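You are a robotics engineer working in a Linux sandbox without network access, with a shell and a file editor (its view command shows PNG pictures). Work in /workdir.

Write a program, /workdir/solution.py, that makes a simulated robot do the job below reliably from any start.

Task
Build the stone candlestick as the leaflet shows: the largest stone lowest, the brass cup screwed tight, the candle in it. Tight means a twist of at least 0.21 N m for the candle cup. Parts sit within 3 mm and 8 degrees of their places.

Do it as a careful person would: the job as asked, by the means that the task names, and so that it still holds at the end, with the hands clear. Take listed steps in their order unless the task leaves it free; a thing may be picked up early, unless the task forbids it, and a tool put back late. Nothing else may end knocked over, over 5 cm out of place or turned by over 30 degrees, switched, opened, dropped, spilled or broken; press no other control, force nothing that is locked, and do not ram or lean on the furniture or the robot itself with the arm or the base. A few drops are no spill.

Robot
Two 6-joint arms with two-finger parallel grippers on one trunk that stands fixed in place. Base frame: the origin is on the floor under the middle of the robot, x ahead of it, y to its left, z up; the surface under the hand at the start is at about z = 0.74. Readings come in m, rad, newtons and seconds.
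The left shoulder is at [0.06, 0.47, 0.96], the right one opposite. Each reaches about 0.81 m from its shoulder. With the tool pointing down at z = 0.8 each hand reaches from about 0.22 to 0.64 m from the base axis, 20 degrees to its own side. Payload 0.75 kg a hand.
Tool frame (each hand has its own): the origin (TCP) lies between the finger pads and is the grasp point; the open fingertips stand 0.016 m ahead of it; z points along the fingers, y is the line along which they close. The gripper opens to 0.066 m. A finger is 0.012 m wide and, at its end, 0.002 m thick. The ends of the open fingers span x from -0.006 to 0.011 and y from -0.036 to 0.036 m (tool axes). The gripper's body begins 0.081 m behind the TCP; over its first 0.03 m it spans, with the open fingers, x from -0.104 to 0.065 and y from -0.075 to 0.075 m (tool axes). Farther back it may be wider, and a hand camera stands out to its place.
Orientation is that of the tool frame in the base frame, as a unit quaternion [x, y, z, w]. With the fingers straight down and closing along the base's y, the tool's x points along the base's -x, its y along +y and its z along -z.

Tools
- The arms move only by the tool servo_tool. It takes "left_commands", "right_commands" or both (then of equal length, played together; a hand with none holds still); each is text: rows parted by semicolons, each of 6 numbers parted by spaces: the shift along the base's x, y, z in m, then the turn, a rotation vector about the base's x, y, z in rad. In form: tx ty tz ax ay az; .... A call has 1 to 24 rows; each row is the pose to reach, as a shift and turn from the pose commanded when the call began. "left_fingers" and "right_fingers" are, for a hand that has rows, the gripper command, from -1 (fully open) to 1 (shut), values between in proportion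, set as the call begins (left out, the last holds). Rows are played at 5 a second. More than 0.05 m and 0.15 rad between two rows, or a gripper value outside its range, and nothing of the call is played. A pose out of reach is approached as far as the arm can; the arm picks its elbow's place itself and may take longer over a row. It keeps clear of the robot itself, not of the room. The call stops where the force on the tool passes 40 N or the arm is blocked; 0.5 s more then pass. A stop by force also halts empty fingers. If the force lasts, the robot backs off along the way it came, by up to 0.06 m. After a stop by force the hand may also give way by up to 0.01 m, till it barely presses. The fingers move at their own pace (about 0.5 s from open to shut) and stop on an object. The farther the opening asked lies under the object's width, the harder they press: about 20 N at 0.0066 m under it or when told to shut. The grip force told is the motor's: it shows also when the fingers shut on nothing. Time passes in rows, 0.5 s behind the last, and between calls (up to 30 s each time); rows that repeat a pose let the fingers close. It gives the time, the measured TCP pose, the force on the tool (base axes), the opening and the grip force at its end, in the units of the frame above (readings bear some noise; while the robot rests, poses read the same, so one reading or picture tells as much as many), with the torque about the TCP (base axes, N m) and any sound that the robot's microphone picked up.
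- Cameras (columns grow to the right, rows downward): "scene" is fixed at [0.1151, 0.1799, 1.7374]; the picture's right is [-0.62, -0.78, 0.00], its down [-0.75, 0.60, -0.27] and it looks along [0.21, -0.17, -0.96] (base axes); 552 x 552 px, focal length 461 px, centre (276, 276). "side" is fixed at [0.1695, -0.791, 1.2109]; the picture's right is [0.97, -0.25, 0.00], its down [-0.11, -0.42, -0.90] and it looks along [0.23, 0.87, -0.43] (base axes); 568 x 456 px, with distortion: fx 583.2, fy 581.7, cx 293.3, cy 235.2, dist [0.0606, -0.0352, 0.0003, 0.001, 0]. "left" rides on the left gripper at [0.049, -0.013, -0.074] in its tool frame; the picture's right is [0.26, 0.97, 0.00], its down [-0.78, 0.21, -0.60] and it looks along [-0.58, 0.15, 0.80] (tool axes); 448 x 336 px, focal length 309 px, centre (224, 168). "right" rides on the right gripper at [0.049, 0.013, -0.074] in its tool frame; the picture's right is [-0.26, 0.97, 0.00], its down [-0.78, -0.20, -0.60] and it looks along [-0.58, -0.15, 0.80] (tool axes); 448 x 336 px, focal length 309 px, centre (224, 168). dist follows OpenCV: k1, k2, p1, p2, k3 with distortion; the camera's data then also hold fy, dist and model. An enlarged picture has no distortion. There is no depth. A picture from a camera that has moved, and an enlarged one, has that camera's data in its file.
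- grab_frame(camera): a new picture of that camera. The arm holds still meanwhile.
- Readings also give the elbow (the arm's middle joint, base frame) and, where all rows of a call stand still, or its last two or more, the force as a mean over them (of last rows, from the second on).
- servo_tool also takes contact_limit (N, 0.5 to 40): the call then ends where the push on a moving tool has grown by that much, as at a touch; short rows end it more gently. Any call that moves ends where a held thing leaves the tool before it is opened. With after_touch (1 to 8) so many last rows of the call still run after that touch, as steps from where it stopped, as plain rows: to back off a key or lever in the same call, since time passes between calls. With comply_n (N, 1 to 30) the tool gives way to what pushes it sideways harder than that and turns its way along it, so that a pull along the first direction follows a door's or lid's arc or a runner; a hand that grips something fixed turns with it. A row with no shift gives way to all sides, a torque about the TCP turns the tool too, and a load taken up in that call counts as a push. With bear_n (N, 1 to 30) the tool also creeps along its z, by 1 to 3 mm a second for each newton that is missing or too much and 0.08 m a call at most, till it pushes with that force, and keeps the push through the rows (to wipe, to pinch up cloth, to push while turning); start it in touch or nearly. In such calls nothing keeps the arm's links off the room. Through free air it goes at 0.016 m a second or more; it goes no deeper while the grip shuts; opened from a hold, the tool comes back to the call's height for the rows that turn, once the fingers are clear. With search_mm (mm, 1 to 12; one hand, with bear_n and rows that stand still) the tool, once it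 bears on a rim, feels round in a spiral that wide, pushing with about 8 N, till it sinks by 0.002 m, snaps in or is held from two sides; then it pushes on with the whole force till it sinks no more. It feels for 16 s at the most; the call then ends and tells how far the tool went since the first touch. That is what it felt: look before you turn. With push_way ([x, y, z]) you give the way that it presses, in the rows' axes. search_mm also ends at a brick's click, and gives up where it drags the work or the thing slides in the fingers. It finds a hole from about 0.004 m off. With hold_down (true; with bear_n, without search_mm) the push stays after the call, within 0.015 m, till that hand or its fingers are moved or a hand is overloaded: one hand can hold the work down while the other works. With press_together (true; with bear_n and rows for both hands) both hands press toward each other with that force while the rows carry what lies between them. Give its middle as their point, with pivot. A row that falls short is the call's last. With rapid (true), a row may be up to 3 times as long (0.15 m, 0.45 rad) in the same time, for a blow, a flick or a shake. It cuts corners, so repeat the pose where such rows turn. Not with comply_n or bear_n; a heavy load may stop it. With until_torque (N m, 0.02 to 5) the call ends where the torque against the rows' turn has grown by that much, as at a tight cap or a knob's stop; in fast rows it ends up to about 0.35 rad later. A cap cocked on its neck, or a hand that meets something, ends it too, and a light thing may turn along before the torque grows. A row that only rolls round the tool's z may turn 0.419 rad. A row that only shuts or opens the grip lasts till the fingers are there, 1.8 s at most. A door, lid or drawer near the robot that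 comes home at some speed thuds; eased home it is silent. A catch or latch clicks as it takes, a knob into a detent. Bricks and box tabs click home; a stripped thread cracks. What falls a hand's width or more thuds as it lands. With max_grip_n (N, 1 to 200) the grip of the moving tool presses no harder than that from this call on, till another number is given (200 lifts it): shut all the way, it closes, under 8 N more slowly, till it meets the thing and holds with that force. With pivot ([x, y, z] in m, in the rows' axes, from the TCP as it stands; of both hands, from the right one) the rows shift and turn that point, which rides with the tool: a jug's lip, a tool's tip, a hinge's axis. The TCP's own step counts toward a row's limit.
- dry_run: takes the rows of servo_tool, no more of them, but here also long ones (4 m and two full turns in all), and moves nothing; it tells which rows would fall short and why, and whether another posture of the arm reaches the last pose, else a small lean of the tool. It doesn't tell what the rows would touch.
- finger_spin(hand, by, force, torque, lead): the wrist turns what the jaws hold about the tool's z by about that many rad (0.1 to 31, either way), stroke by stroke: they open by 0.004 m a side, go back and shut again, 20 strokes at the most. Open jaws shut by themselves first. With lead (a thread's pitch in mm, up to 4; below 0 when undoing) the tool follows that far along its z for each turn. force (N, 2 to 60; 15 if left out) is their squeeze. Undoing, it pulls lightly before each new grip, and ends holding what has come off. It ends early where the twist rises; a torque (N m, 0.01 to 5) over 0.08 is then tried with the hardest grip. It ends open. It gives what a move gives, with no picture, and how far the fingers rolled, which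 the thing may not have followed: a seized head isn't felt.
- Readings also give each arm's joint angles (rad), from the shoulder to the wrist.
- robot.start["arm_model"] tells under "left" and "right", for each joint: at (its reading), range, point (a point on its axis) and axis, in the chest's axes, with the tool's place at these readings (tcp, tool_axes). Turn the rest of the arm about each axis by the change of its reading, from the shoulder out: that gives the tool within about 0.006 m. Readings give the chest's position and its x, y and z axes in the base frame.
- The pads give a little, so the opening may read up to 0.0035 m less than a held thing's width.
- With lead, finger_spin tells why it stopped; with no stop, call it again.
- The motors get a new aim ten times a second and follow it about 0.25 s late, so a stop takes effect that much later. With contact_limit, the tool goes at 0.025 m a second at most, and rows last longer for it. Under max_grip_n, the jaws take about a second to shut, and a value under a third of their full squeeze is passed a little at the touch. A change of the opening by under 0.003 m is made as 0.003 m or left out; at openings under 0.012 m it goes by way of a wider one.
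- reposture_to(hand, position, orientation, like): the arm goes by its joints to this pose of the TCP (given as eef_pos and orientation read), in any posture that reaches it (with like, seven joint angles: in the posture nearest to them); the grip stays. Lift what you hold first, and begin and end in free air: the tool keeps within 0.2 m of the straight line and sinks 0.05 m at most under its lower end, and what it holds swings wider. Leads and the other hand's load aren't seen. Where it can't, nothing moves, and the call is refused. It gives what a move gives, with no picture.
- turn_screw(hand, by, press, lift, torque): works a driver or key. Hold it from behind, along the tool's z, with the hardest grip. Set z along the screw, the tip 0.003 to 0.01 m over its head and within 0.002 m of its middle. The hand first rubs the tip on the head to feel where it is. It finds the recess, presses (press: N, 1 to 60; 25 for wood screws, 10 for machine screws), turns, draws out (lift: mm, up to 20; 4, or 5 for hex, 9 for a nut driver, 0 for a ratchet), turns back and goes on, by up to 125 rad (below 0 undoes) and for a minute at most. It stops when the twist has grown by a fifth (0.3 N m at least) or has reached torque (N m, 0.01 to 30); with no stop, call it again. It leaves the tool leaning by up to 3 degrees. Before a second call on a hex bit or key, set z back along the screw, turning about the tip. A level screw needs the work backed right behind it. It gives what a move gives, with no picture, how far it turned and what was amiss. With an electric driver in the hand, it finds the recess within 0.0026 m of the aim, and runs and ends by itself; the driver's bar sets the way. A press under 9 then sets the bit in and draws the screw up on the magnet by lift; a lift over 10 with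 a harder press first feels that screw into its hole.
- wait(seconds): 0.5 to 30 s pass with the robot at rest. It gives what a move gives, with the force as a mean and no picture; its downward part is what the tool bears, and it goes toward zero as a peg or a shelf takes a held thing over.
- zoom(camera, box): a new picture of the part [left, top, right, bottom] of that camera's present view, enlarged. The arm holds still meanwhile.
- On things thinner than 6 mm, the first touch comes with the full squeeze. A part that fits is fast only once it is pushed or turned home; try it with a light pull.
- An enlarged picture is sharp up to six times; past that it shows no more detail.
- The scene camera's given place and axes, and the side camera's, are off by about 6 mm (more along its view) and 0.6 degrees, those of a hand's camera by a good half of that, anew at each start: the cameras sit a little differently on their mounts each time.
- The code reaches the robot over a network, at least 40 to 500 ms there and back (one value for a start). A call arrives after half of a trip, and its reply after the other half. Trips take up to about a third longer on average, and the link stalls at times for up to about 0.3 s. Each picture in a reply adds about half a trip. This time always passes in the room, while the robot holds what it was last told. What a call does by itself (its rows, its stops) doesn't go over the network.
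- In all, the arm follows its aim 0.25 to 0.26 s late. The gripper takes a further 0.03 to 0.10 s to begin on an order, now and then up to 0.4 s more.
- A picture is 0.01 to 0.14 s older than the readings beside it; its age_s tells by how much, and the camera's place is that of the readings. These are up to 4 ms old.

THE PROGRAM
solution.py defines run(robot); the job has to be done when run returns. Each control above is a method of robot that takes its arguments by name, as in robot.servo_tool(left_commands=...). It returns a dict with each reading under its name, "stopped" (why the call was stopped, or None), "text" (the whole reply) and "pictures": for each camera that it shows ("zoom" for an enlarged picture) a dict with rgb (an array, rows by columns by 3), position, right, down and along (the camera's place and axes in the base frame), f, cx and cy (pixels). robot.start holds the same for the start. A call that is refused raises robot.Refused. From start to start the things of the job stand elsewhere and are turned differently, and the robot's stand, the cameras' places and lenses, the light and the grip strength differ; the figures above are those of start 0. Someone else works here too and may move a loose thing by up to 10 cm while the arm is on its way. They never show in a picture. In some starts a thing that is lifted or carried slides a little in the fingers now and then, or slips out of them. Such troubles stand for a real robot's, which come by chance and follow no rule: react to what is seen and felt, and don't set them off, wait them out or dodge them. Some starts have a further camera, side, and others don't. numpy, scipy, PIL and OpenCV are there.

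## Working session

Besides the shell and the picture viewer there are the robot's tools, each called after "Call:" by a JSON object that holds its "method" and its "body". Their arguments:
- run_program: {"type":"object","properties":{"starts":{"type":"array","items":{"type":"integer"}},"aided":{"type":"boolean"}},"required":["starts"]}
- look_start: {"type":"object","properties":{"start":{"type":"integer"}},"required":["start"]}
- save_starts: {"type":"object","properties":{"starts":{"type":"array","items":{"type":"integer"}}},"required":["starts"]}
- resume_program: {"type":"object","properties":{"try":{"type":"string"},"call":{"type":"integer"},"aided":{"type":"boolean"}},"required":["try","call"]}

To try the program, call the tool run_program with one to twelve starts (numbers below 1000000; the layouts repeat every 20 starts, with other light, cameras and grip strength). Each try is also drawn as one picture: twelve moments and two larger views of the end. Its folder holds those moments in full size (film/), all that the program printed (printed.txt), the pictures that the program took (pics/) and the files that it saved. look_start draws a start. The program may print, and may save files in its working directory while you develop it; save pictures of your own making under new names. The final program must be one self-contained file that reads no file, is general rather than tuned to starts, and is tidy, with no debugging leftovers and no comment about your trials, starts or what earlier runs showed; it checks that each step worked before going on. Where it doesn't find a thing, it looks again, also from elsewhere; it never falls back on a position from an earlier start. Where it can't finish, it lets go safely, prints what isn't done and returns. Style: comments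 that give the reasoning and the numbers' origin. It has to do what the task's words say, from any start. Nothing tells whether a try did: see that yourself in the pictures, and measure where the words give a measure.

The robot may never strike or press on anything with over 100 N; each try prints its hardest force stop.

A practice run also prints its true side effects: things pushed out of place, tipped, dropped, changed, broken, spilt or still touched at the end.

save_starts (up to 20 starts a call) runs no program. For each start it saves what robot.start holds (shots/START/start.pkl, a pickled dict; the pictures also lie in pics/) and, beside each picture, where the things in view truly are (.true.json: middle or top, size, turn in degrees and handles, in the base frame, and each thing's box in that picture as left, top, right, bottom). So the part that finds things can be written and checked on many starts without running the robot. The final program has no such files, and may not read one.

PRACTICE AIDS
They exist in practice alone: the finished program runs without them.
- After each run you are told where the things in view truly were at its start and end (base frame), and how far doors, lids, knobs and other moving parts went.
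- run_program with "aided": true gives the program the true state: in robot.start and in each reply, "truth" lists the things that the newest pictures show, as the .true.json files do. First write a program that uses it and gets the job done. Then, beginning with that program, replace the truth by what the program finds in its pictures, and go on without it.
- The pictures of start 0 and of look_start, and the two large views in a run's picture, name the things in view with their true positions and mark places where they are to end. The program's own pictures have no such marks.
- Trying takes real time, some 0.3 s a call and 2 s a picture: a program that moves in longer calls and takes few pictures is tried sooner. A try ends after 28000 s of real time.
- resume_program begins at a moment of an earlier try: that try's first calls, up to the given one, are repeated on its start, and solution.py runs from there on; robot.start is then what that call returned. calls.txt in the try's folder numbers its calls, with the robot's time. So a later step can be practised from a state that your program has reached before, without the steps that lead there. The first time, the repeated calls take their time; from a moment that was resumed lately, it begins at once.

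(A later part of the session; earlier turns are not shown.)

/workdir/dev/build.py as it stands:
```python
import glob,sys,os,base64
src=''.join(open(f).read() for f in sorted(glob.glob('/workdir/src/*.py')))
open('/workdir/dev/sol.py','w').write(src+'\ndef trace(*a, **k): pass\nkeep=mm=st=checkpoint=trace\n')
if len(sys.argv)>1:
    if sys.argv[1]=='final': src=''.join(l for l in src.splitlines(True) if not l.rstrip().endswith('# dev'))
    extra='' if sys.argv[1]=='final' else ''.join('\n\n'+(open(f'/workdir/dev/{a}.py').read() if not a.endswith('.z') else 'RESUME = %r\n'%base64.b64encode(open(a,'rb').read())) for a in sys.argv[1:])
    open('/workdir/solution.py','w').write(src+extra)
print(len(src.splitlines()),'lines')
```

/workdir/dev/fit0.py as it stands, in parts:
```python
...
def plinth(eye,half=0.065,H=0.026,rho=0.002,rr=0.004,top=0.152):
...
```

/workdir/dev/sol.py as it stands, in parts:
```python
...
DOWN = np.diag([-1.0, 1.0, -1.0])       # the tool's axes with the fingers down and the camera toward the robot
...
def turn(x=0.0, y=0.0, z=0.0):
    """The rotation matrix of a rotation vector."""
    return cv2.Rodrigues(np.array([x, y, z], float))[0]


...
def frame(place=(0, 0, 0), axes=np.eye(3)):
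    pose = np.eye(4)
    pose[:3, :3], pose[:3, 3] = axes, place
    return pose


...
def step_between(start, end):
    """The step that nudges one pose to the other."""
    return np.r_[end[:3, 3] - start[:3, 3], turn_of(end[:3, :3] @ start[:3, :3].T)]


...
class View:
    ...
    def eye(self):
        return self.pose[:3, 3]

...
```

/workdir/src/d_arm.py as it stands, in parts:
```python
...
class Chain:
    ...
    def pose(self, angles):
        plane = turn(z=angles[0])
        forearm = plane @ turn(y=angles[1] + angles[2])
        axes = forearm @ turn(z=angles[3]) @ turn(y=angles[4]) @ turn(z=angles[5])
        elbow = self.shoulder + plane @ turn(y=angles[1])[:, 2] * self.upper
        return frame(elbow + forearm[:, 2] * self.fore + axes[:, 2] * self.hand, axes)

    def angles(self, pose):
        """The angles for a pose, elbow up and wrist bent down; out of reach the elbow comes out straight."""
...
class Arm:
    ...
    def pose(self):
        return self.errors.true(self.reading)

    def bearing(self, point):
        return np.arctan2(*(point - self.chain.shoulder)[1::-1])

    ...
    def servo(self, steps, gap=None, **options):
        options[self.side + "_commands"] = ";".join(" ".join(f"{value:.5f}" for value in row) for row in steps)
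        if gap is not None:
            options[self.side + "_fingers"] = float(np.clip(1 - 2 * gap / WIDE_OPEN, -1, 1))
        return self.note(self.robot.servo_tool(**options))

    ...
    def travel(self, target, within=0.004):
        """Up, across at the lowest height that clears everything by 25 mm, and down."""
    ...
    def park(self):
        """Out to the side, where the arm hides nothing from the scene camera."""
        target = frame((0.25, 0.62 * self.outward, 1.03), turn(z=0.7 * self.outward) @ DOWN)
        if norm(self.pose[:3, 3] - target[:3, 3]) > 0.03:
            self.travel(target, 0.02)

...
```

Call:
{"method": "run_program", "body": {"starts": [4,18], "aided": true}}

```text
start 4: the program ran to its end; ended at 416 s after 269 calls; force stops 0; side effects: cairn grey is still touched; picture: runs/015_start4/film.png
truly, at the start (base frame, m): slate plinth middle [0.465, -0.063, 0.816], turned -89.0 degrees; drilled stone middle [0.455, 0.1, 0.76], turned 43.0 degrees; drilled stone middle [0.42, 0.309, 0.759], turned 12.0 degrees; drilled stone middle [0.339, -0.177, 0.75], turned 163.0 degrees; drilled stone middle [0.32, 0.122, 0.757], turned -95.0 degrees; drilled stone middle [0.394, 0.178, 0.757], turned -10.0 degrees; wooden collar middle [0.364, -0.278, 0.761], turned 94.0 degrees; drip dish middle [0.449, -0.278, 0.76], turned 94.0 degrees; candle middle [0.459, -0.362, 0.798], turned 94.0 degrees; candle cup middle [0.369, -0.368, 0.765], turned 94.0 degrees; stone board middle [0.399, 0.212, 0.744], turned -71.0 degrees; fittings board middle [0.411, -0.32, 0.752], turned -86.0 degrees; leaflet middle [0.742, -0.097, 0.873], turned -86.0 degrees
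truly, at the end (base frame, m): slate plinth middle [0.379, -0.042, 0.816], turned -68.0 degrees; drilled stone middle [0.388, -0.052, 0.935], turned -28.0 degrees; drilled stone middle [0.42, 0.309, 0.759], turned 12.0 degrees; drilled stone middle [0.339, -0.177, 0.75], turned 163.0 degrees; drilled stone middle [0.32, 0.122, 0.757], turned -95.0 degrees; drilled stone middle [0.394, 0.178, 0.757], turned -10.0 degrees; wooden collar middle [0.364, -0.278, 0.761], turned 94.0 degrees; drip dish middle [0.449, -0.278, 0.76], turned 94.0 degrees; candle middle [0.459, -0.362, 0.798], turned 94.0 degrees; candle cup middle [0.369, -0.368, 0.765], turned 94.0 degrees; stone board middle [0.399, 0.212, 0.744], turned -71.0 degrees; fittings board middle [0.411, -0.32, 0.752], turned -86.0 degrees; leaflet middle [0.742, -0.097, 0.873], turned -86.0 degrees
165 MISSED
203 MISSED
242 MISSED
265 MISSED
269 TROUBLE the grey stone does not go on
<run_path>.Trouble: the grey stone does not go on

start 18: the program ran to its end; ended at 249 s after 154 calls; force stops 0; side effects: none; picture: runs/015_start18/film.png
truly, at the start (base frame, m): slate plinth middle [0.449, -0.091, 0.816], turned -127.0 degrees; drilled stone middle [0.543, 0.138, 0.76], turned -10.0 degrees; drilled stone middle [0.392, 0.353, 0.757], turned -82.0 degrees; drilled stone middle [0.541, 0.268, 0.758], turned -22.0 degrees; drilled stone middle [0.325, 0.328, 0.757], turned 102.0 degrees; drilled stone middle [0.402, 0.265, 0.757], turned 126.0 degrees; wooden collar middle [0.361, -0.27, 0.761], turned 92.0 degrees; drip dish middle [0.446, -0.273, 0.76], turned 92.0 degrees; candle middle [0.453, -0.358, 0.798], turned 92.0 degrees; candle cup middle [0.382, -0.325, 0.765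], turned 110.0 degrees; fittings board middle [0.407, -0.314, 0.752], turned -88.0 degrees; stone board middle [0.447, 0.224, 0.744], turned -81.0 degrees; leaflet middle [0.773, -0.091, 0.873], turned -89.0 degrees
truly, at the end (base frame, m): slate plinth middle [0.365, -0.042, 0.816], turned -129.0 degrees; drilled stone middle [0.541, 0.215, 0.76], turned -1.0 degrees; drilled stone middle [0.392, 0.353, 0.757], turned -82.0 degrees; drilled stone middle [0.541, 0.269, 0.758], turned -21.0 degrees; drilled stone middle [0.325, 0.328, 0.757], turned 102.0 degrees; drilled stone middle [0.402, 0.265, 0.757], turned 126.0 degrees; wooden collar middle [0.361, -0.27, 0.761], turned 92.0 degrees; drip dish middle [0.446, -0.273, 0.76], turned 92.0 degrees; candle middle [0.453, -0.358, 0.798], turned 92.0 degrees; candle cup middle [0.382, -0.325, 0.765], turned 110.0 degrees; stone board middle [0.447, 0.224, 0.744], turned -81.0 degrees; fittings board middle [0.407, -0.314, 0.752], turned -88.0 degrees; leaflet middle [0.773, -0.091, 0.873], turned -89.0 degrees
154 TROUBLE the grey stone is not in the fingers
<run_path>.Trouble: the grey stone is not in the fingers
```

```bash
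cd /workdir; grep -v glide runs/015_start4/trace.txt | cut -c1-200 | head -70; echo; grep -v glide runs/015_start18/trace.txt | cut -c1-200 | head -30
```

```text
8 survey []
8 == grey stone
8 spot [380. -40.] []
8 slide left 0.6 0.6 [465. -62.6] [380. -40.]
34 gauge left [1.42 1.49 2.13 2.17 1.74 2.63] [-0.12 0.12 0.37 0.08 -0.85 -3.7 ]
39  rod 0.85 [-0. -0.7 -0.2] mm [-0. -0. -0.] deg
42  gap 7.1
52 survey []
52 spot [380.6 -42.3] []
78 gauge left [2.71 1.85 2.5 1.35 1.51 2.13] [-0.25 0.26 0.3 0.1 -0.88 -3.85]
104 gauge right [1.32 1.29 2.68 2.23 1.83] [-0.25 0.32 -0.08 0.81 -1.35 0.11]
114   examine grey stone [0.9 0.8] [5. 4.6 1.1] mm [-0.5 -0.2 5.7] deg
114  take grey stone left cost 0.97 slant 26.0
123   near [0.85 0.79 0.91] [0.2 0.2 0.2] mm [0.3 -0.2 0.7] deg
130   near [0.85 0.79 0.92 0.84] [0.2 -0.1 -0.1] mm [0.1 -0.2 0.2] deg
130   waist in tool [4.2 -0.1 10.8]
132   in hand 0.83 [-0.2 -0.3 0.7] mm [-0.4 -0.3 0.9] deg gap 54.6
135   in hand 0.81 [-0.6 -0.8 0.5] mm [-0.4 -0.3 1. ] deg gap 54.6
142   in hand 0.84 [-0.1 -0.1 -0.1] mm [0.2 -0.5 -0.2] deg gap 54.6
147   in hand 0.84 [-0. 0. 0.1] mm [0. 0.1 0. ] deg gap 54.6
148   watch 0.93 [0.9 -0.5 -0.4] mm [-0.2 -0.3 -0.2] deg
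148   sight [0.81 0.67] [0.3 -0.4 -0.6] mm [0. -0.4 -0.4] deg foot [-1.1 0. 11.7] lean 0.1
148       truth [1. -3. 914.] tilt 1
164   in hand 0.79 [-1.1 1.3 1.1] mm [5.8 4.9 1.9] deg gap 54.6
165   watch 0.94 [1. -0.5 -0.6] mm [-0.2 -0.3 -0.2] deg
165   sight [0.76 0.64] [0.8 -1. -0.7] mm [0.1 -0.5 -1. ] deg foot [-0.9 -1.5 1.6] lean 6.1
165       truth [2. -5. 903.] tilt 6
165   MISSED
169   in hand 0.78 [-1.1 1.3 1. ] mm [-0. 0.7 1.3] deg gap 54.6
174   in hand 0.74 [-0.2 0.1 0.1] mm [-0.2 0.2 0.2] deg gap 54.6
175   watch 0.91 [1. -0.4 -0.6] mm [-0.2 -0.3 -0.2] deg
175   sight [0.74 0.76] [2.2 -1.1 -0.9] mm [0.5 -0.9 -1.6] deg foot [1.6 -0.5 11.7] lean 0.6
175       truth [4. -3. 913.] tilt 2
202   in hand 0.74 [-2.1 1.1 0.8] mm [-0.6 1. 1.4] deg gap 54.6
203   watch 0.95 [1. -0.4 -0.6] mm [-0.2 -0.3 -0.2] deg
203   sight [0.75 0.75] [1.7 -1. -1.1] mm [0.6 -0.9 -1.3] deg foot [-1.2 -1. -6.7] lean 1.8
203       truth [2. -3. 895.] tilt 1
203   MISSED
208   in hand 0.73 [-1.4 0.9 0.9] mm [-0.4 0.6 1.2] deg gap 54.6
211   in hand 0.73 [-0.5 0.1 0.3] mm [-0.1 0.4 0.3] deg gap 54.6
212   watch 0.93 [1.1 -0.3 -0.6] mm [-0.2 -0.3 -0.2] deg
212   sight [0.72 0.73] [2.1 -1. -0.9] mm [0.6 -1. -1.6] deg foot [1.4 -0.4 13.6] lean 0.9
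212       truth [4. -3. 915.] tilt 2
241   in hand 0.64 [-2.2 2.7 0. ] mm [3.4 11.3 8.3] deg gap 54.6
242   watch 0.92 [1.1 -0.3 -0.5] mm [-0.2 -0.3 -0.2] deg
242   sight [0.61 0.49] [0.4 -0.6 -0.9] mm [0.1 0.2 -0.9] deg foot [-3.8 1.3 -4.8] lean 10.5
242       truth [2. -2. 894.] tilt 10
242   MISSED
246   in hand 0.66 [-0.2 1.8 0.8] mm [-1.2 1.6 7.1] deg gap 54.6
251   in hand 0.68 [-0.4 0.9 0.1] mm [-1. 0.9 3.6] deg gap 54.6
252   watch 0.92 [1. -0.4 -0.5] mm [-0.2 -0.3 -0.2] deg
252   sight [0.69 0.46] [0.8 -0.4 -0.1] mm [0.1 -0. -0.4] deg foot [-1. -0.2 12.5] lean 1.2
252       truth [5. -6. 915.] tilt 8
264   in hand 0.7 [3.7 2.3 -1.8] mm [-3.2 1.9 17.3] deg gap 54.6
265   watch 0.92 [1. -0.5 -0.5] mm [-0.2 -0.3 -0.2] deg
265   sight [0.74 0.66] [0.3 0.7 -0.2] mm [-0.7 0.2 3.9] deg foot [7. -2.7 -0.3] lean 6.6
265       truth [8. -10. 903.] tilt 8
265   MISSED
269   in hand 0.7 [2.1 -0.2 -0.6] mm [-0.3 0. 2.5] deg gap 54.6
269 TROUBLE the grey stone does not go on
269 Traceback (most recent call last):
  File "solution.py", line 1552, in run
    job = restore(robot) if RESUME else Job(robot); JOB.append(job); main(job); print('done', robot.n, round(time.time() - t0))
                                                                     ~~~~^^^^^
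  File "solution.py", line 1555, in main
    def main(job): job.build()
                   ~~~~~~~~~^^
  File "solution.py", line 1490, in build
    self.put_on(self.fetch(part))
    ~~~~~~~~~~~^^^^^^^^^^^^^^^^^^

8 survey []
8 == grey stone
8 spot [380. -40.] []
8 slide left 0.62 0.6 [470. -85.] [380. -40.]
34 gauge left [3.23 4.24 3.29 2.4 3.14] [0.86 -0.2 -0.05 -0.72 -0.55 -0.87]
39  rod 0.81 [-0.1 0.3 0.5] mm [0.1 -0.2 0. ] deg
42  gap 7.2
52 survey []
52 spot [385. -36.7] []
78 gauge left [2.01 1.77 1.4 0.77 1.24 2.26] [0.75 -0.16 -0.09 -0.73 -0.61 -0.83]
104 gauge right [1.74 1.79 1.38 3.18 1.71 1.47] [0.97 0.63 -0.31 -1.72 -0.7 -0.02]
114   examine grey stone [0.8 0.79] [-4.8 1.1 1.3] mm [-0.3 -0.1 -1.9] deg
114  take grey stone left cost 0.85 slant 26.0
121   near [0.8 0.79 0.94] [-0.3 0.1 0.2] mm [0.1 -0.2 0.1] deg
143   near [0.8 0.79 0.93 0.83] [0.1 0.1 0.1] mm [0. -0. -0.1] deg
143   waist in tool [3. -0.1 10.1]
145   in hand 0.85 [-0.2 -0. 0.5] mm [-0.8 0.2 0.5] deg gap 54.8
148   in hand 0.77 [-1.8 -0.3 0.9] mm [-0.8 -0.7 1.7] deg gap 54.8
149   [stopped: stopped in row 8 (left hand): the held thing left the tool; the commanded pose is now the measured one]
154 TROUBLE the grey stone is not in the fingers
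154 Traceback (most recent call last):
  File "solution.py", line 1552, in run
    job = restore(robot) if RESUME else Job(robot); JOB.append(job); main(job); print('done', robot.n, round(time.time() - t0))
                                                                     ~~~~^^^^^
  File "solution.py", line 1555, in main
    def main(job): job.build()
                   ~~~~~~~~~^^
  File "solution.py", line 1490, in build
    self.put_on(self.fetch(part))
    ~~~~~~~~~~~^^^^^^^^^^^^^^^^^^
```

```bash
cd /workdir && ls -la --time-style=full-iso runs/015_start4 runs/015_start18 | cut -c24-120; ls runs/015_start4/pics | wc -l; ls runs/015_start4/pics | head -20; sed -n '1,12p;148,170p' runs/015_start4/calls.txt | cut -c1-220; sed -n '/^148/,/^165   in/p' runs/015_start4/trace.txt | cut -c1-100
```

```text
nt    4096 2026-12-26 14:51:30.963918593 +0000 .
nt    4096 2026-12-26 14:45:26.795934947 +0000 ..
nt    3289 1970-01-01 00:00:00.000000000 +0000 calls.txt
nt   16496 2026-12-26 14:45:48.655933966 +0000 ck8.z
nt 1554055 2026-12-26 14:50:58.894849951 +0000 dev.pkl
nt    4096 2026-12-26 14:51:30.951918594 +0000 film
nt 1175593 1970-01-01 00:00:00.000000000 +0000 film.png
nt    4096 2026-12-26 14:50:41.458690549 +0000 pics
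nt     106 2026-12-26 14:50:58.891920033 +0000 printed.txt
nt   84551 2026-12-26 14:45:26.549688382 +0000 solution.py
nt    2640 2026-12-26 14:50:58.891920033 +0000 trace.txt



nt    4096 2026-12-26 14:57:31.703902393 +0000 .
nt    4096 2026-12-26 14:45:26.795934947 +0000 ..
nt    5888 1970-01-01 00:00:00.000000000 +0000 calls.txt
nt   17652 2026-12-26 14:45:49.875933911 +0000 ck8.z
nt 6204618 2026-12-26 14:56:45.347904474 +0000 dev.pkl
nt    4096 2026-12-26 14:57:31.679902394 +0000 film
nt 1226922 1970-01-01 00:00:00.000000000 +0000 film.png
nt    4096 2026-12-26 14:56:44.363697818 +0000 pics
nt     136 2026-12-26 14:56:45.339904475 +0000 printed.txt
nt   84551 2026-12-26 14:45:26.802268731 +0000 solution.py
nt    6111 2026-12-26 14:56:45.339904475 +0000 trace.txt
130
000_left.json
000_left.png
000_right.json
000_right.png
000_scene.json
000_scene.png
000_side.json
000_side.png
008_zoom.json
008_zoom.png
009_zoom.json
009_zoom.png
010_zoom.json
010_zoom.png
018_left.json
018_left.png
021_left.json
021_left.png
025_left.json
025_left.png
1 5.1 s servo_tool
2 7.2 s servo_tool
3 8.2 s servo_tool
4 13.3 s servo_tool
5 14.2 s servo_tool
6 14.4 s zoom
7 14.8 s zoom
8 15.1 s zoom
9 23.0 s servo_tool
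10 28.3 s servo_tool
11 32.4 s servo_tool
12 33.4 s servo_tool
148 263.1 s zoom
149 264.2 s servo_tool
150 265.3 s servo_tool
151 266.2 s servo_tool
152 267.1 s servo_tool
153 268.0 s servo_tool
154 268.9 s servo_tool
155 269.8 s servo_tool
156 270.7 s servo_tool
157 271.7 s servo_tool
158 272.6 s servo_tool
159 274.2 s servo_tool
160 275.6 s servo_tool
161 276.4 s servo_tool
162 281.6 s servo_tool
163 282.5 s servo_tool
164 282.8 s grab_frame
165 283.1 s zoom
166 285.3 s servo_tool
167 287.0 s servo_tool
168 288.4 s servo_tool
169 288.6 s grab_frame
170 293.5 s servo_tool
148   watch 0.93 [0.9 -0.5 -0.4] mm [-0.2 -0.3 -0.2] deg
148   sight [0.81 0.67] [0.3 -0.4 -0.6] mm [0. -0.4 -0.4] deg foot [-1.1 0. 11.7] lean 0.1
148       truth [1. -3. 914.] tilt 1
148    glide [-1.1 0. 9.7]
149    glide [0.3 0.6 7.1]
150    glide [1.1 -0.3 6.8]
151    glide [1.2 -1.7 6.9]
152    glide [0.2 -1.5 6.2]
153    glide [-0.5 -0.5 4.5]
154    glide [-0.6 -0.2 3.5]
155    glide [0.5 0.7 2.5]
156    glide [0.3 0.6 -0. ]
157    glide [0.2 0.8 -0.5]
158    glide [0.5 0.4 -2.7]
160    glide [-0.7 -0.2 -0.5]
161    glide [-0.1 -0. -0.1]
164   in hand 0.79 [-1.1 1.3 1.1] mm [5.8 4.9 1.9] deg gap 54.6
165   watch 0.94 [1. -0.5 -0.6] mm [-0.2 -0.3 -0.2] deg
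165   sight [0.76 0.64] [0.8 -1. -0.7] mm [0.1 -0.5 -1. ] deg foot [-0.9 -1.5 1.6] lean 6.1
165       truth [2. -5. 903.] tilt 6
165   MISSED
169   in hand 0.78 [-1.1 1.3 1. ] mm [-0. 0.7 1.3] deg gap 54.6
174   in hand 0.74 [-0.2 0.1 0.1] mm [-0.2 0.2 0.2] deg gap 54.6
175   watch 0.91 [1. -0.4 -0.6] mm [-0.2 -0.3 -0.2] deg
175   sight [0.74 0.76] [2.2 -1.1 -0.9] mm [0.5 -0.9 -1.6] deg foot [1.6 -0.5 11.7] lean 0.6
175       truth [4. -3. 913.] tilt 2
175    glide [1.6 -0.5 9.7]
176    glide [2. -0.8 8.3]
177    glide [1.8 -0.9 7.9]
178    glide [-0.7 -1. 5.9]
179    glide [-0.3 -0.1 5. ]
180    glide [-0.3 0.7 3.7]
181    glide [-0.4 1. 0.5]
182    glide [0.9 0.2 0.6]
183    glide [0.3 -0.7 0.3]
184    glide [-0.5 0.1 -2.4]
186    glide [-0.9 1.3 -2.7]
187    glide [0.4 0.3 8.7]
188    glide [0.5 -0.9 9.7]
189    glide [0.7 -2.1 9.5]
190    glide [1.2 -0.8 9.3]
191    glide [-0.8 0.2 6.9]
192    glide [-0.2 0.9 5.6]
193    glide [-0.1 0.7 5.8]
194    glide [0.1 0.5 5.9]
195    glide [0.3 -0.9 6.6]
196    glide [-0.4 -0.1 3.1]
197    glide [-0.4 0. 2.2]
198    glide [0.1 -0.9 2.6]
199    glide [-0.3 -0.1 -0.4]
202   in hand 0.74 [-2.1 1.1 0.8] mm [-0.6 1. 1.4] deg gap 54.6
203   watch 0.95 [1. -0.4 -0.6] mm [-0.2 -0.3 -0.2] deg
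203   sight [0.75 0.75] [1.7 -1. -1.1] mm [0.6 -0.9 -1.3] deg foot [-1.2 -1. -6.7] lean 1.8
203       truth [2. -3. 895.] tilt 1
203   MISSED
208   in hand 0.73 [-1.4 0.9 0.9] mm [-0.4 0.6 1.2] deg gap 54.6
211   in hand 0.73 [-0.5 0.1 0.3] mm [-0.1 0.4 0.3] deg gap 54.6
212   watch 0.93 [1.1 -0.3 -0.6] mm [-0.2 -0.3 -0.2] deg
212   sight [0.72 0.73] [2.1 -1. -0.9] mm [0.6 -1. -1.6] deg foot [1.4 -0.4 13.6] lean 0.9
212       truth [4. -3. 915.] tilt 2
212    glide [1.4 -0.4 11.6]
213    glide [1.3 -0.6 8.9]
214    glide [-0.2 -1.6 8.1]
215    glide [-0.2 -1.5 7.3]
216    glide [1.4 0.1 6.6]
217    glide [0.2 -0.1 5. ]
218    glide [-0.2 0.4 3.2]
219    glide [-0.4 0.6 0.9]
220    glide [-0.6 0.2 0.4]
221    glide [0.3 -0.5 -0. ]
222    glide [-0.4 0. -1.5]
224    glide [-1.2 1.1 -3.5]
226    glide [0.3 -0.2 12.1]
227    glide [1. -2.8 13.6]
228    glide [0.9 -0.1 9.7]
229    glide [0.6 0.4 8.1]
230    glide [-0. 0.8 6.6]
231    glide [-1. -0.2 6.4]
232    glide [-1.2 -0.2 6.2]
233    glide [1. -0.2 5.1]
234    glide [-0.1 -0.1 4. ]
235    glide [-0.2 0. 3.9]
236    glide [-0.2 -0.5 3.7]
237    glide [0.8 0.7 3.1]
241   in hand 0.64 [-2.2 2.7 0. ] mm [3.4 11.3 8.3] deg gap 54.6
242   watch 0.92 [1.1 -0.3 -0.5] mm [-0.2 -0.3 -0.2] deg
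242   sight [0.61 0.49] [0.4 -0.6 -0.9] mm [0.1 0.2 -0.9] deg foot [-3.8 1.3 -4.8] lean 10.5
242       truth [2. -2. 894.] tilt 10
242   MISSED
246   in hand 0.66 [-0.2 1.8 0.8] mm [-1.2 1.6 7.1] deg gap 54.6
251   in hand 0.68 [-0.4 0.9 0.1] mm [-1. 0.9 3.6] deg gap 54.6
252   watch 0.92 [1. -0.4 -0.5] mm [-0.2 -0.3 -0.2] deg
252   sight [0.69 0.46] [0.8 -0.4 -0.1] mm [0.1 -0. -0.4] deg foot [-1. -0.2 12.5] lean 1.2
252       truth [5. -6. 915.] tilt 8
252    glide [-1. -0.2 10.5]
253    glide [0.4 -0.9 10.8]
254    glide [1.2 -1.9 9.7]
255    glide [0.5 -1.3 8.4]
256    glide [0.5 -0.9 6.7]
257    glide [0.4 1.2 3.7]
258    glide [0. 1.4 2.6]
259    glide [-0.6 -0.3 1. ]
260    glide [-0.7 -0.5 0.7]
261    glide [-0.1 -0.4 0.3]
264   in hand 0.7 [3.7 2.3 -1.8] mm [-3.2 1.9 17.3] deg gap 54.6
265   watch 0.92 [1. -0.5 -0.5] mm [-0.2 -0.3 -0.2] deg
265   sight [0.74 0.66] [0.3 0.7 -0.2] mm [-0.7 0.2 3.9] deg foot [7. -2.7 -0.3] lean 6.6
265       truth [8. -10. 903.] tilt 8
265   MISSED
269   in hand 0.7 [2.1 -0.2 -0.6] mm [-0.3 0. 2.5] deg gap 54.6
269 TROUBLE the grey stone does not go on
269 Traceback (most recent call last):
  File "solution.py", line 1552, in run
    job = restore(robot) if RESUME else Job(robot); JOB.append(job); main(job); print('done', robot.
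                                                                     ~~~~^^^^^
  File "solution.py", line 1555, in main
    def main(job): job.build()
                   ~~~~~~~~~^^
  File "solution.py", line 1490, in build
    self.put_on(self.fetch(part))
    ~~~~~~~~~~~^^^^^^^^^^^^^^^^^^
  File "solution.py", line 1455, in put_on
    raise Trouble(f"the {part.name} does not go on")
<run_path>.Trouble: the grey stone does not go on
```

```bash
cd /workdir && cat > dev/x5.py <<'EOF'
def main(job):
    rng = np.random.default_rng(1); L = []; job.plinth.pose = None; arm = job.left
    arm.other.park()
    p = np.r_[.38, -.04, .98]; T = frame(p, turn(z=arm.bearing(p)) @ turn(y=-.45) @ DOWN)
    arm.travel(T, .01)
    def jac():
        q = arm.chain.angles(arm.reading); P = arm.chain.pose(q)
        return np.array([step_between(P, arm.chain.pose(q + 1e-5 * e)) / 1e-5 for e in np.eye(6)]).T
    def go(tag, rows):
        J = jac(); r0 = arm.reading; arm.servo(rows); L.append((tag, np.array(rows), np.linalg.solve(J, rows[-1]), arm.chain.angles(r0), arm.chain.angles(arm.reading), r0, arm.reading))
    for j, s in enumerate([.0015, .004, .003, .003, .003, .01]):
        e = np.eye(6)[j]
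        go('pre', [jac() @ e * s * -10]); go('pre', [jac() @ e * s * 10])
        for sign, n in ((1, 3), (-1, 10 if j != 1 else 14), (1, 7 if j != 1 else 11)):
            for _ in range(n): go('j%d' % j, [jac() @ e * s * sign])
    # repeated loops
    for kind in range(2):
        for k in range(7):
            J = jac(); c = np.r_[rng.normal(0, .001, 2), 0, 0, 0, 0] * (k >= 3)
            up = np.r_[0, 0, .045, 0, 0, 0]; side = J @ np.array([.012, 0, 0, .03, 0, .03])
            rows = [up * .5 + side * .5, up + side, up + side] + [c + up * u + side * max(0, (u - .4) / .6) * (kind == 0) + side * u * (kind == 1) for u in (.8, .6, .4, .25, .15, .08, .03, 0)]
            go('loop%d' % kind, rows)
        for k in range(3): go('sink', [[0, 0, -.001 * i, 0, 0, 0] for i in (1, 2, 3, 4)])
        go('up', [[0, 0, .012, 0, 0, 0]])
    pickle.dump(L, open('log.pkl', 'wb'))
EOF
python3 dev/build.py hook x5
```

```text
1500 lines
```

Call:
{"method": "run_program", "body": {"starts": [4,5,6]}}

```text
start 4: the program ran to its end; ended at 192 s after 166 calls; force stops 0; side effects: none; picture: runs/016_start4/film.png
truly, at the start (base frame, m): slate plinth middle [0.465, -0.063, 0.816], turned -89.0 degrees; drilled stone middle [0.455, 0.1, 0.76], turned 43.0 degrees; drilled stone middle [0.42, 0.309, 0.759], turned 12.0 degrees; drilled stone middle [0.339, -0.177, 0.75], turned 163.0 degrees; drilled stone middle [0.32, 0.122, 0.757], turned -95.0 degrees; drilled stone middle [0.394, 0.178, 0.757], turned -10.0 degrees; wooden collar middle [0.364, -0.278, 0.761], turned 94.0 degrees; drip dish middle [0.449, -0.278, 0.76], turned 94.0 degrees; candle middle [0.459, -0.362, 0.798], turned 94.0 degrees; candle cup middle [0.369, -0.368, 0.765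], turned 94.0 degrees; stone board middle [0.399, 0.212, 0.744], turned -71.0 degrees; fittings board middle [0.411, -0.32, 0.752], turned -86.0 degrees; leaflet middle [0.742, -0.097, 0.873], turned -86.0 degrees
truly, at the end (base frame, m): slate plinth middle [0.465, -0.063, 0.816], turned -89.0 degrees; drilled stone middle [0.455, 0.1, 0.76], turned 43.0 degrees; drilled stone middle [0.42, 0.309, 0.759], turned 12.0 degrees; drilled stone middle [0.339, -0.177, 0.75], turned 163.0 degrees; drilled stone middle [0.32, 0.122, 0.757], turned -95.0 degrees; drilled stone middle [0.394, 0.178, 0.757], turned -10.0 degrees; wooden collar middle [0.364, -0.278, 0.761], turned 94.0 degrees; drip dish middle [0.449, -0.278, 0.76], turned 94.0 degrees; candle middle [0.459, -0.362, 0.798], turned 94.0 degrees; candle cup middle [0.369, -0.368, 0.765], turned 94.0 degrees; stone board middle [0.399, 0.212, 0.744], turned -71.0 degrees; fittings board middle [0.411, -0.32, 0.752], turned -86.0 degrees; leaflet middle [0.742, -0.097, 0.873], turned -86.0 degrees
done 166 235

start 5: the program ran to its end; ended at 189 s after 167 calls; force stops 0; side effects: none; picture: runs/016_start5/film.png
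truly, at the start (base frame, m): slate plinth middle [0.456, -0.006, 0.816], turned -53.0 degrees; drilled stone middle [0.489, 0.214, 0.752], turned -103.0 degrees; drilled stone middle [0.317, 0.441, 0.759], turned 57.0 degrees; drilled stone middle [0.337, 0.22, 0.758], turned 161.0 degrees; drilled stone middle [0.284, 0.001, 0.749], turned 102.0 degrees; drilled stone middle [0.384, 0.289, 0.757], turned -121.0 degrees; wooden collar middle [0.323, -0.167, 0.761], turned 84.0 degrees; drip dish middle [0.407, -0.181, 0.76], turned 84.0 degrees; candle middle [0.404, -0.266, 0.798], turned 84.0 degrees; candle cup middle [0.36, -0.237, 0.765], turned -25.0 degrees; fittings board middle [0.363, -0.217, 0.752], turned -96.0 degrees; stone board middle [0.345, 0.325, 0.744], turned -99.0 degrees; leaflet middle [0.719, 0.085, 0.873], turned -84.0 degrees
truly, at the end (base frame, m): slate plinth middle [0.456, -0.006, 0.816], turned -53.0 degrees; drilled stone middle [0.489, 0.214, 0.752], turned -103.0 degrees; drilled stone middle [0.317, 0.441, 0.759], turned 57.0 degrees; drilled stone middle [0.337, 0.22, 0.758], turned 161.0 degrees; drilled stone middle [0.284, 0.001, 0.749], turned 102.0 degrees; drilled stone middle [0.384, 0.289, 0.757], turned -121.0 degrees; wooden collar middle [0.323, -0.167, 0.761], turned 84.0 degrees; drip dish middle [0.407, -0.181, 0.76], turned 84.0 degrees; candle middle [0.404, -0.266, 0.798], turned 84.0 degrees; candle cup middle [0.36, -0.237, 0.765], turned -25.0 degrees; fittings board middle [0.363, -0.217, 0.752], turned -96.0 degrees; leaflet middle [0.719, 0.085, 0.873], turned -84.0 degrees; stone board middle [0.345, 0.325, 0.744], turned -99.0 degrees
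done 167 230

start 6: the program ran to its end; ended at 186 s after 166 calls; force stops 0; side effects: none; picture: runs/016_start6/film.png
truly, at the start (base frame, m): slate plinth middle [0.526, -0.085, 0.816], turned -151.0 degrees; drilled stone middle [0.536, 0.078, 0.752], turned -144.0 degrees; drilled stone middle [0.424, 0.312, 0.759], turned -1.0 degrees; drilled stone middle [0.362, -0.07, 0.75], turned 42.0 degrees; drilled stone middle [0.278, 0.212, 0.757], turned 103.0 degrees; drilled stone middle [0.432, 0.226, 0.757], turned 20.0 degrees; wooden collar middle [0.374, -0.286, 0.761], turned 88.0 degrees; drip dish middle [0.459, -0.294, 0.76], turned 88.0 degrees; candle middle [0.461, -0.379, 0.798], turned 88.0 degrees; candle cup middle [0.359, -0.352, 0.765], turned -121.0 degrees; stone board middle [0.382, 0.221, 0.744], turned -84.0 degrees; fittings board middle [0.417, -0.332, 0.752], turned -92.0 degrees
truly, at the end (base frame, m): slate plinth middle [0.526, -0.085, 0.816], turned -151.0 degrees; drilled stone middle [0.536, 0.078, 0.752], turned -144.0 degrees; drilled stone middle [0.424, 0.312, 0.759], turned -1.0 degrees; drilled stone middle [0.362, -0.07, 0.75], turned 42.0 degrees; drilled stone middle [0.278, 0.212, 0.757], turned 103.0 degrees; drilled stone middle [0.432, 0.226, 0.757], turned 20.0 degrees; wooden collar middle [0.374, -0.286, 0.761], turned 88.0 degrees; drip dish middle [0.459, -0.294, 0.76], turned 88.0 degrees; candle middle [0.461, -0.379, 0.798], turned 88.0 degrees; candle cup middle [0.359, -0.352, 0.765], turned -121.0 degrees; stone board middle [0.382, 0.221, 0.744], turned -84.0 degrees; fittings board middle [0.417, -0.332, 0.752], turned -92.0 degrees; leaflet middle [0.773, -0.051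, 0.873], turned -83.0 degrees
done 166 229
```

```bash
cd /workdir && cat > dev/j1.py <<'EOF'
import pickle,numpy as np,sys
np.set_printoptions(precision=1,suppress=True,linewidth=200)
for n in (4,5):
    L=pickle.load(open(f'runs/016_start{n}/log.pkl','rb'))
    for j in range(6):
        R=[e for e in L if e[0]=='j%d'%j]
        print(n,j,'step',round(abs(R[0][2][j])*1e3,1),' '.join('%.1f'%((e[4]-e[3])[j]*1e3) for e in R),'| others rms',np.sqrt(np.mean([(e[4]-e[3])**2 for e in R],0))*1e3*(1-np.eye(6)[j]))
    for e in L:
        if e[0][:2] in('lo','si','up'): print(e[0],e[1][-1][:3]*1e3,(e[6]-e[5])[:3,3]*1e3,(e[4]-e[3])*1e3) if n==4 else None
EOF
python3 dev/j1.py
```

```text
4 0 step 1.5 -0.3 0.6 0.1 0.3 -0.2 -0.9 -1.1 -1.0 -1.6 -1.7 -1.1 -0.4 -0.3 0.2 -0.2 0.0 1.9 -1.4 0.2 2.8 | others rms [0.  0.7 1.2 2.8 1.3 3.5]
4 1 step 4.0 0.1 6.4 0.5 0.2 -0.1 0.6 0.7 -0.8 0.8 -0.3 -0.7 0.1 -1.0 -0.4 -1.0 0.8 -0.8 -1.6 1.2 -2.1 -0.1 -1.0 0.3 0.1 0.4 -0.4 1.0 -0.2 | others rms [0.4 0.  2.1 1.1 4.2 1.2]
4 2 step 3.0 10.3 2.2 4.1 1.5 -0.5 -0.5 -1.9 -7.0 -2.1 0.0 -8.8 0.6 -2.0 3.4 3.9 -4.7 1.0 6.7 -2.3 5.1 | others rms [0.6 0.9 0.  2.2 4.1 1.4]
4 3 step 3.0 6.9 0.0 1.4 -0.1 -0.2 0.4 -0.0 -2.2 -8.3 0.1 0.1 -7.4 -0.1 0.1 -2.2 5.0 0.8 7.3 0.0 2.5 | others rms [0.4 0.8 1.8 0.  2.9 1.2]
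4 4 step 3.0 16.2 -0.5 -1.4 2.9 -0.8 0.8 -9.6 -0.5 0.3 -13.1 0.4 0.0 -6.3 -0.8 7.4 0.6 2.6 3.4 2.9 0.0 | others rms [0.2 1.  1.8 1.2 0.  0.8]
4 5 step 10.0 9.1 4.9 12.6 -4.0 -8.5 -8.6 -9.3 -11.8 -9.3 -9.7 -11.4 -8.0 -8.8 1.9 5.3 8.7 11.8 9.5 6.5 21.5 | others rms [0.4 0.7 1.5 1.5 2.1 0. ]
loop0 [0. 0. 0.] [1.4 0.2 3.2] [  0.9   0.1 -10.3   4.3   8.4   5.2]
loop0 [0. 0. 0.] [-0.1  0.2  0.7] [ 0.5 -0.5 -1.7 -1.5  3.1 -6.5]
loop0 [0. 0. 0.] [ 0.5  0.1 -0.3] [-0.1  0.3  0.7  3.1 -1.8 -1. ]
loop0 [-0.5  0.6  0. ] [-1.1  0.1 -2.8] [ 0.7  0.4  7.7 -7.5 -4.9  2.9]
loop0 [0.4 0.3 0. ] [0.9 0.3 0.8] [ 1.4 -0.6 -1.2  0.4  0.1  1.3]
loop0 [0.  0.5 0. ] [ 0.3  0.7 -2.9] [-0.1  0.5  8.3  4.  -6.9 -1.3]
loop0 [-0.7 -0.2  0. ] [-0.8 -0.3  1. ] [-1.5 -0.9 -1.8  0.3  2.9  0.2]
sink [ 0.  0. -4.] [-0.3 -0.1 -3.6] [ -0.6   1.   10.4   0.3 -11.3  -0.7]
sink [ 0.  0. -4.] [ 0.1 -0.4 -1.5] [ -0.2  -1.3   8.5   0.1 -12.    0.7]
sink [ 0.  0. -4.] [-0.4  0.5 -4.8] [ -0.1  -0.6  17.1   0.1 -16.5  -0.2]
up [ 0.  0. 12.] [-0.7  1.3  3.6] [  0.    1.2 -17.6   0.5  28.7  -0.3]
loop1 [0. 0. 0.] [ 1.7 -0.9  6.9] [  2.2  -0.9 -19.4  -2.   13.    3.8]
loop1 [0. 0. 0.] [-1.2 -0.2 -0.3] [-1.1 -0.1  0.5 -2.5  2.1 -5. ]
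loop1 [0. 0. 0.] [0.6 0.  1. ] [-1.4  1.9 -7.   7.6  6.2 -3.5]
loop1 [ 0.  -0.3  0. ] [ 0.  -0.5  0.1] [-0.6 -1.5  3.5  0.5 -6.4 -0.8]
loop1 [1.3 1.  0. ] [ 1.9  1.3 -0.8] [ 5.5  0.1  2.3 -5.9 -2.1  8.2]
loop1 [-2.7 -1.9  0. ] [-3.2 -2.   0.6] [-6.7 -0.6 -0.8  1.5  0.8 -8.1]
loop1 [-0.2 -0.4  0. ] [ 0.  -0.2  1.9] [-1.  -0.5 -5.1  2.8  4.8  1. ]
sink [ 0.  0. -4.] [-0.5 -0.2 -4.3] [ -0.4   0.3  14.2  -1.7 -15.4   0.1]
sink [ 0.  0. -4.] [-0.1  0.5 -3.8] [  0.3  -0.6  13.8  -0.1 -13.2   0.4]
sink [ 0.  0. -4.] [ 0.1 -0.8 -1.6] [ -0.6   0.3   6.2   0.3 -11.2   0.2]
up [ 0.  0. 12.] [-0.6  1.5  3.5] [  0.3   0.5 -15.9   0.5  27.2  -0.8]
5 0 step 1.5 2.4 0.3 1.5 0.4 0.4 -1.2 -0.1 -0.4 -2.0 -1.0 -2.9 -0.2 -3.4 -0.5 0.0 0.1 0.1 1.4 1.4 1.3 | others rms [0.  0.7 1.6 1.7 1.6 2. ]
5 1 step 4.0 1.5 1.8 7.2 -0.0 -1.5 0.6 -0.5 2.7 -1.9 -0.1 0.3 -0.1 -1.9 -0.6 0.6 0.2 -2.0 -3.8 -1.3 -0.1 0.2 -0.4 0.6 -1.4 1.0 -0.2 0.4 3.5 | others rms [0.4 0.  3.2 1.8 4.4 1. ]
5 2 step 3.0 9.1 9.6 4.8 1.6 0.2 -9.2 2.2 0.2 -3.5 -0.3 -1.3 0.5 -0.6 -1.4 1.4 -0.5 0.1 0.3 1.3 3.2 | others rms [0.5 0.7 0.  2.  3.6 1.3]
5 3 step 3.0 4.3 0.9 6.4 -0.2 0.2 -3.0 -2.4 -0.8 -6.6 -0.2 -2.8 -5.3 -1.7 -2.2 1.2 2.9 -0.0 4.9 4.6 0.1 | others rms [0.5 0.7 2.  0.  1.9 1.6]
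5 4 step 3.0 0.8 1.2 12.3 3.5 -5.7 2.2 -12.9 0.2 -2.5 -0.0 -1.5 0.0 -3.1 1.5 -9.6 3.7 5.2 2.5 4.4 -0.8 | others rms [0.4 0.9 2.5 1.8 0.  1. ]
5 5 step 10.0 13.6 7.3 16.8 -4.0 -2.0 -17.8 -4.4 -16.5 -5.5 -17.0 -6.0 -10.6 -9.4 -0.2 1.5 16.7 13.8 4.5 17.5 7.8 | others rms [0.4 1.1 3.6 1.6 3.6 0. ]
```

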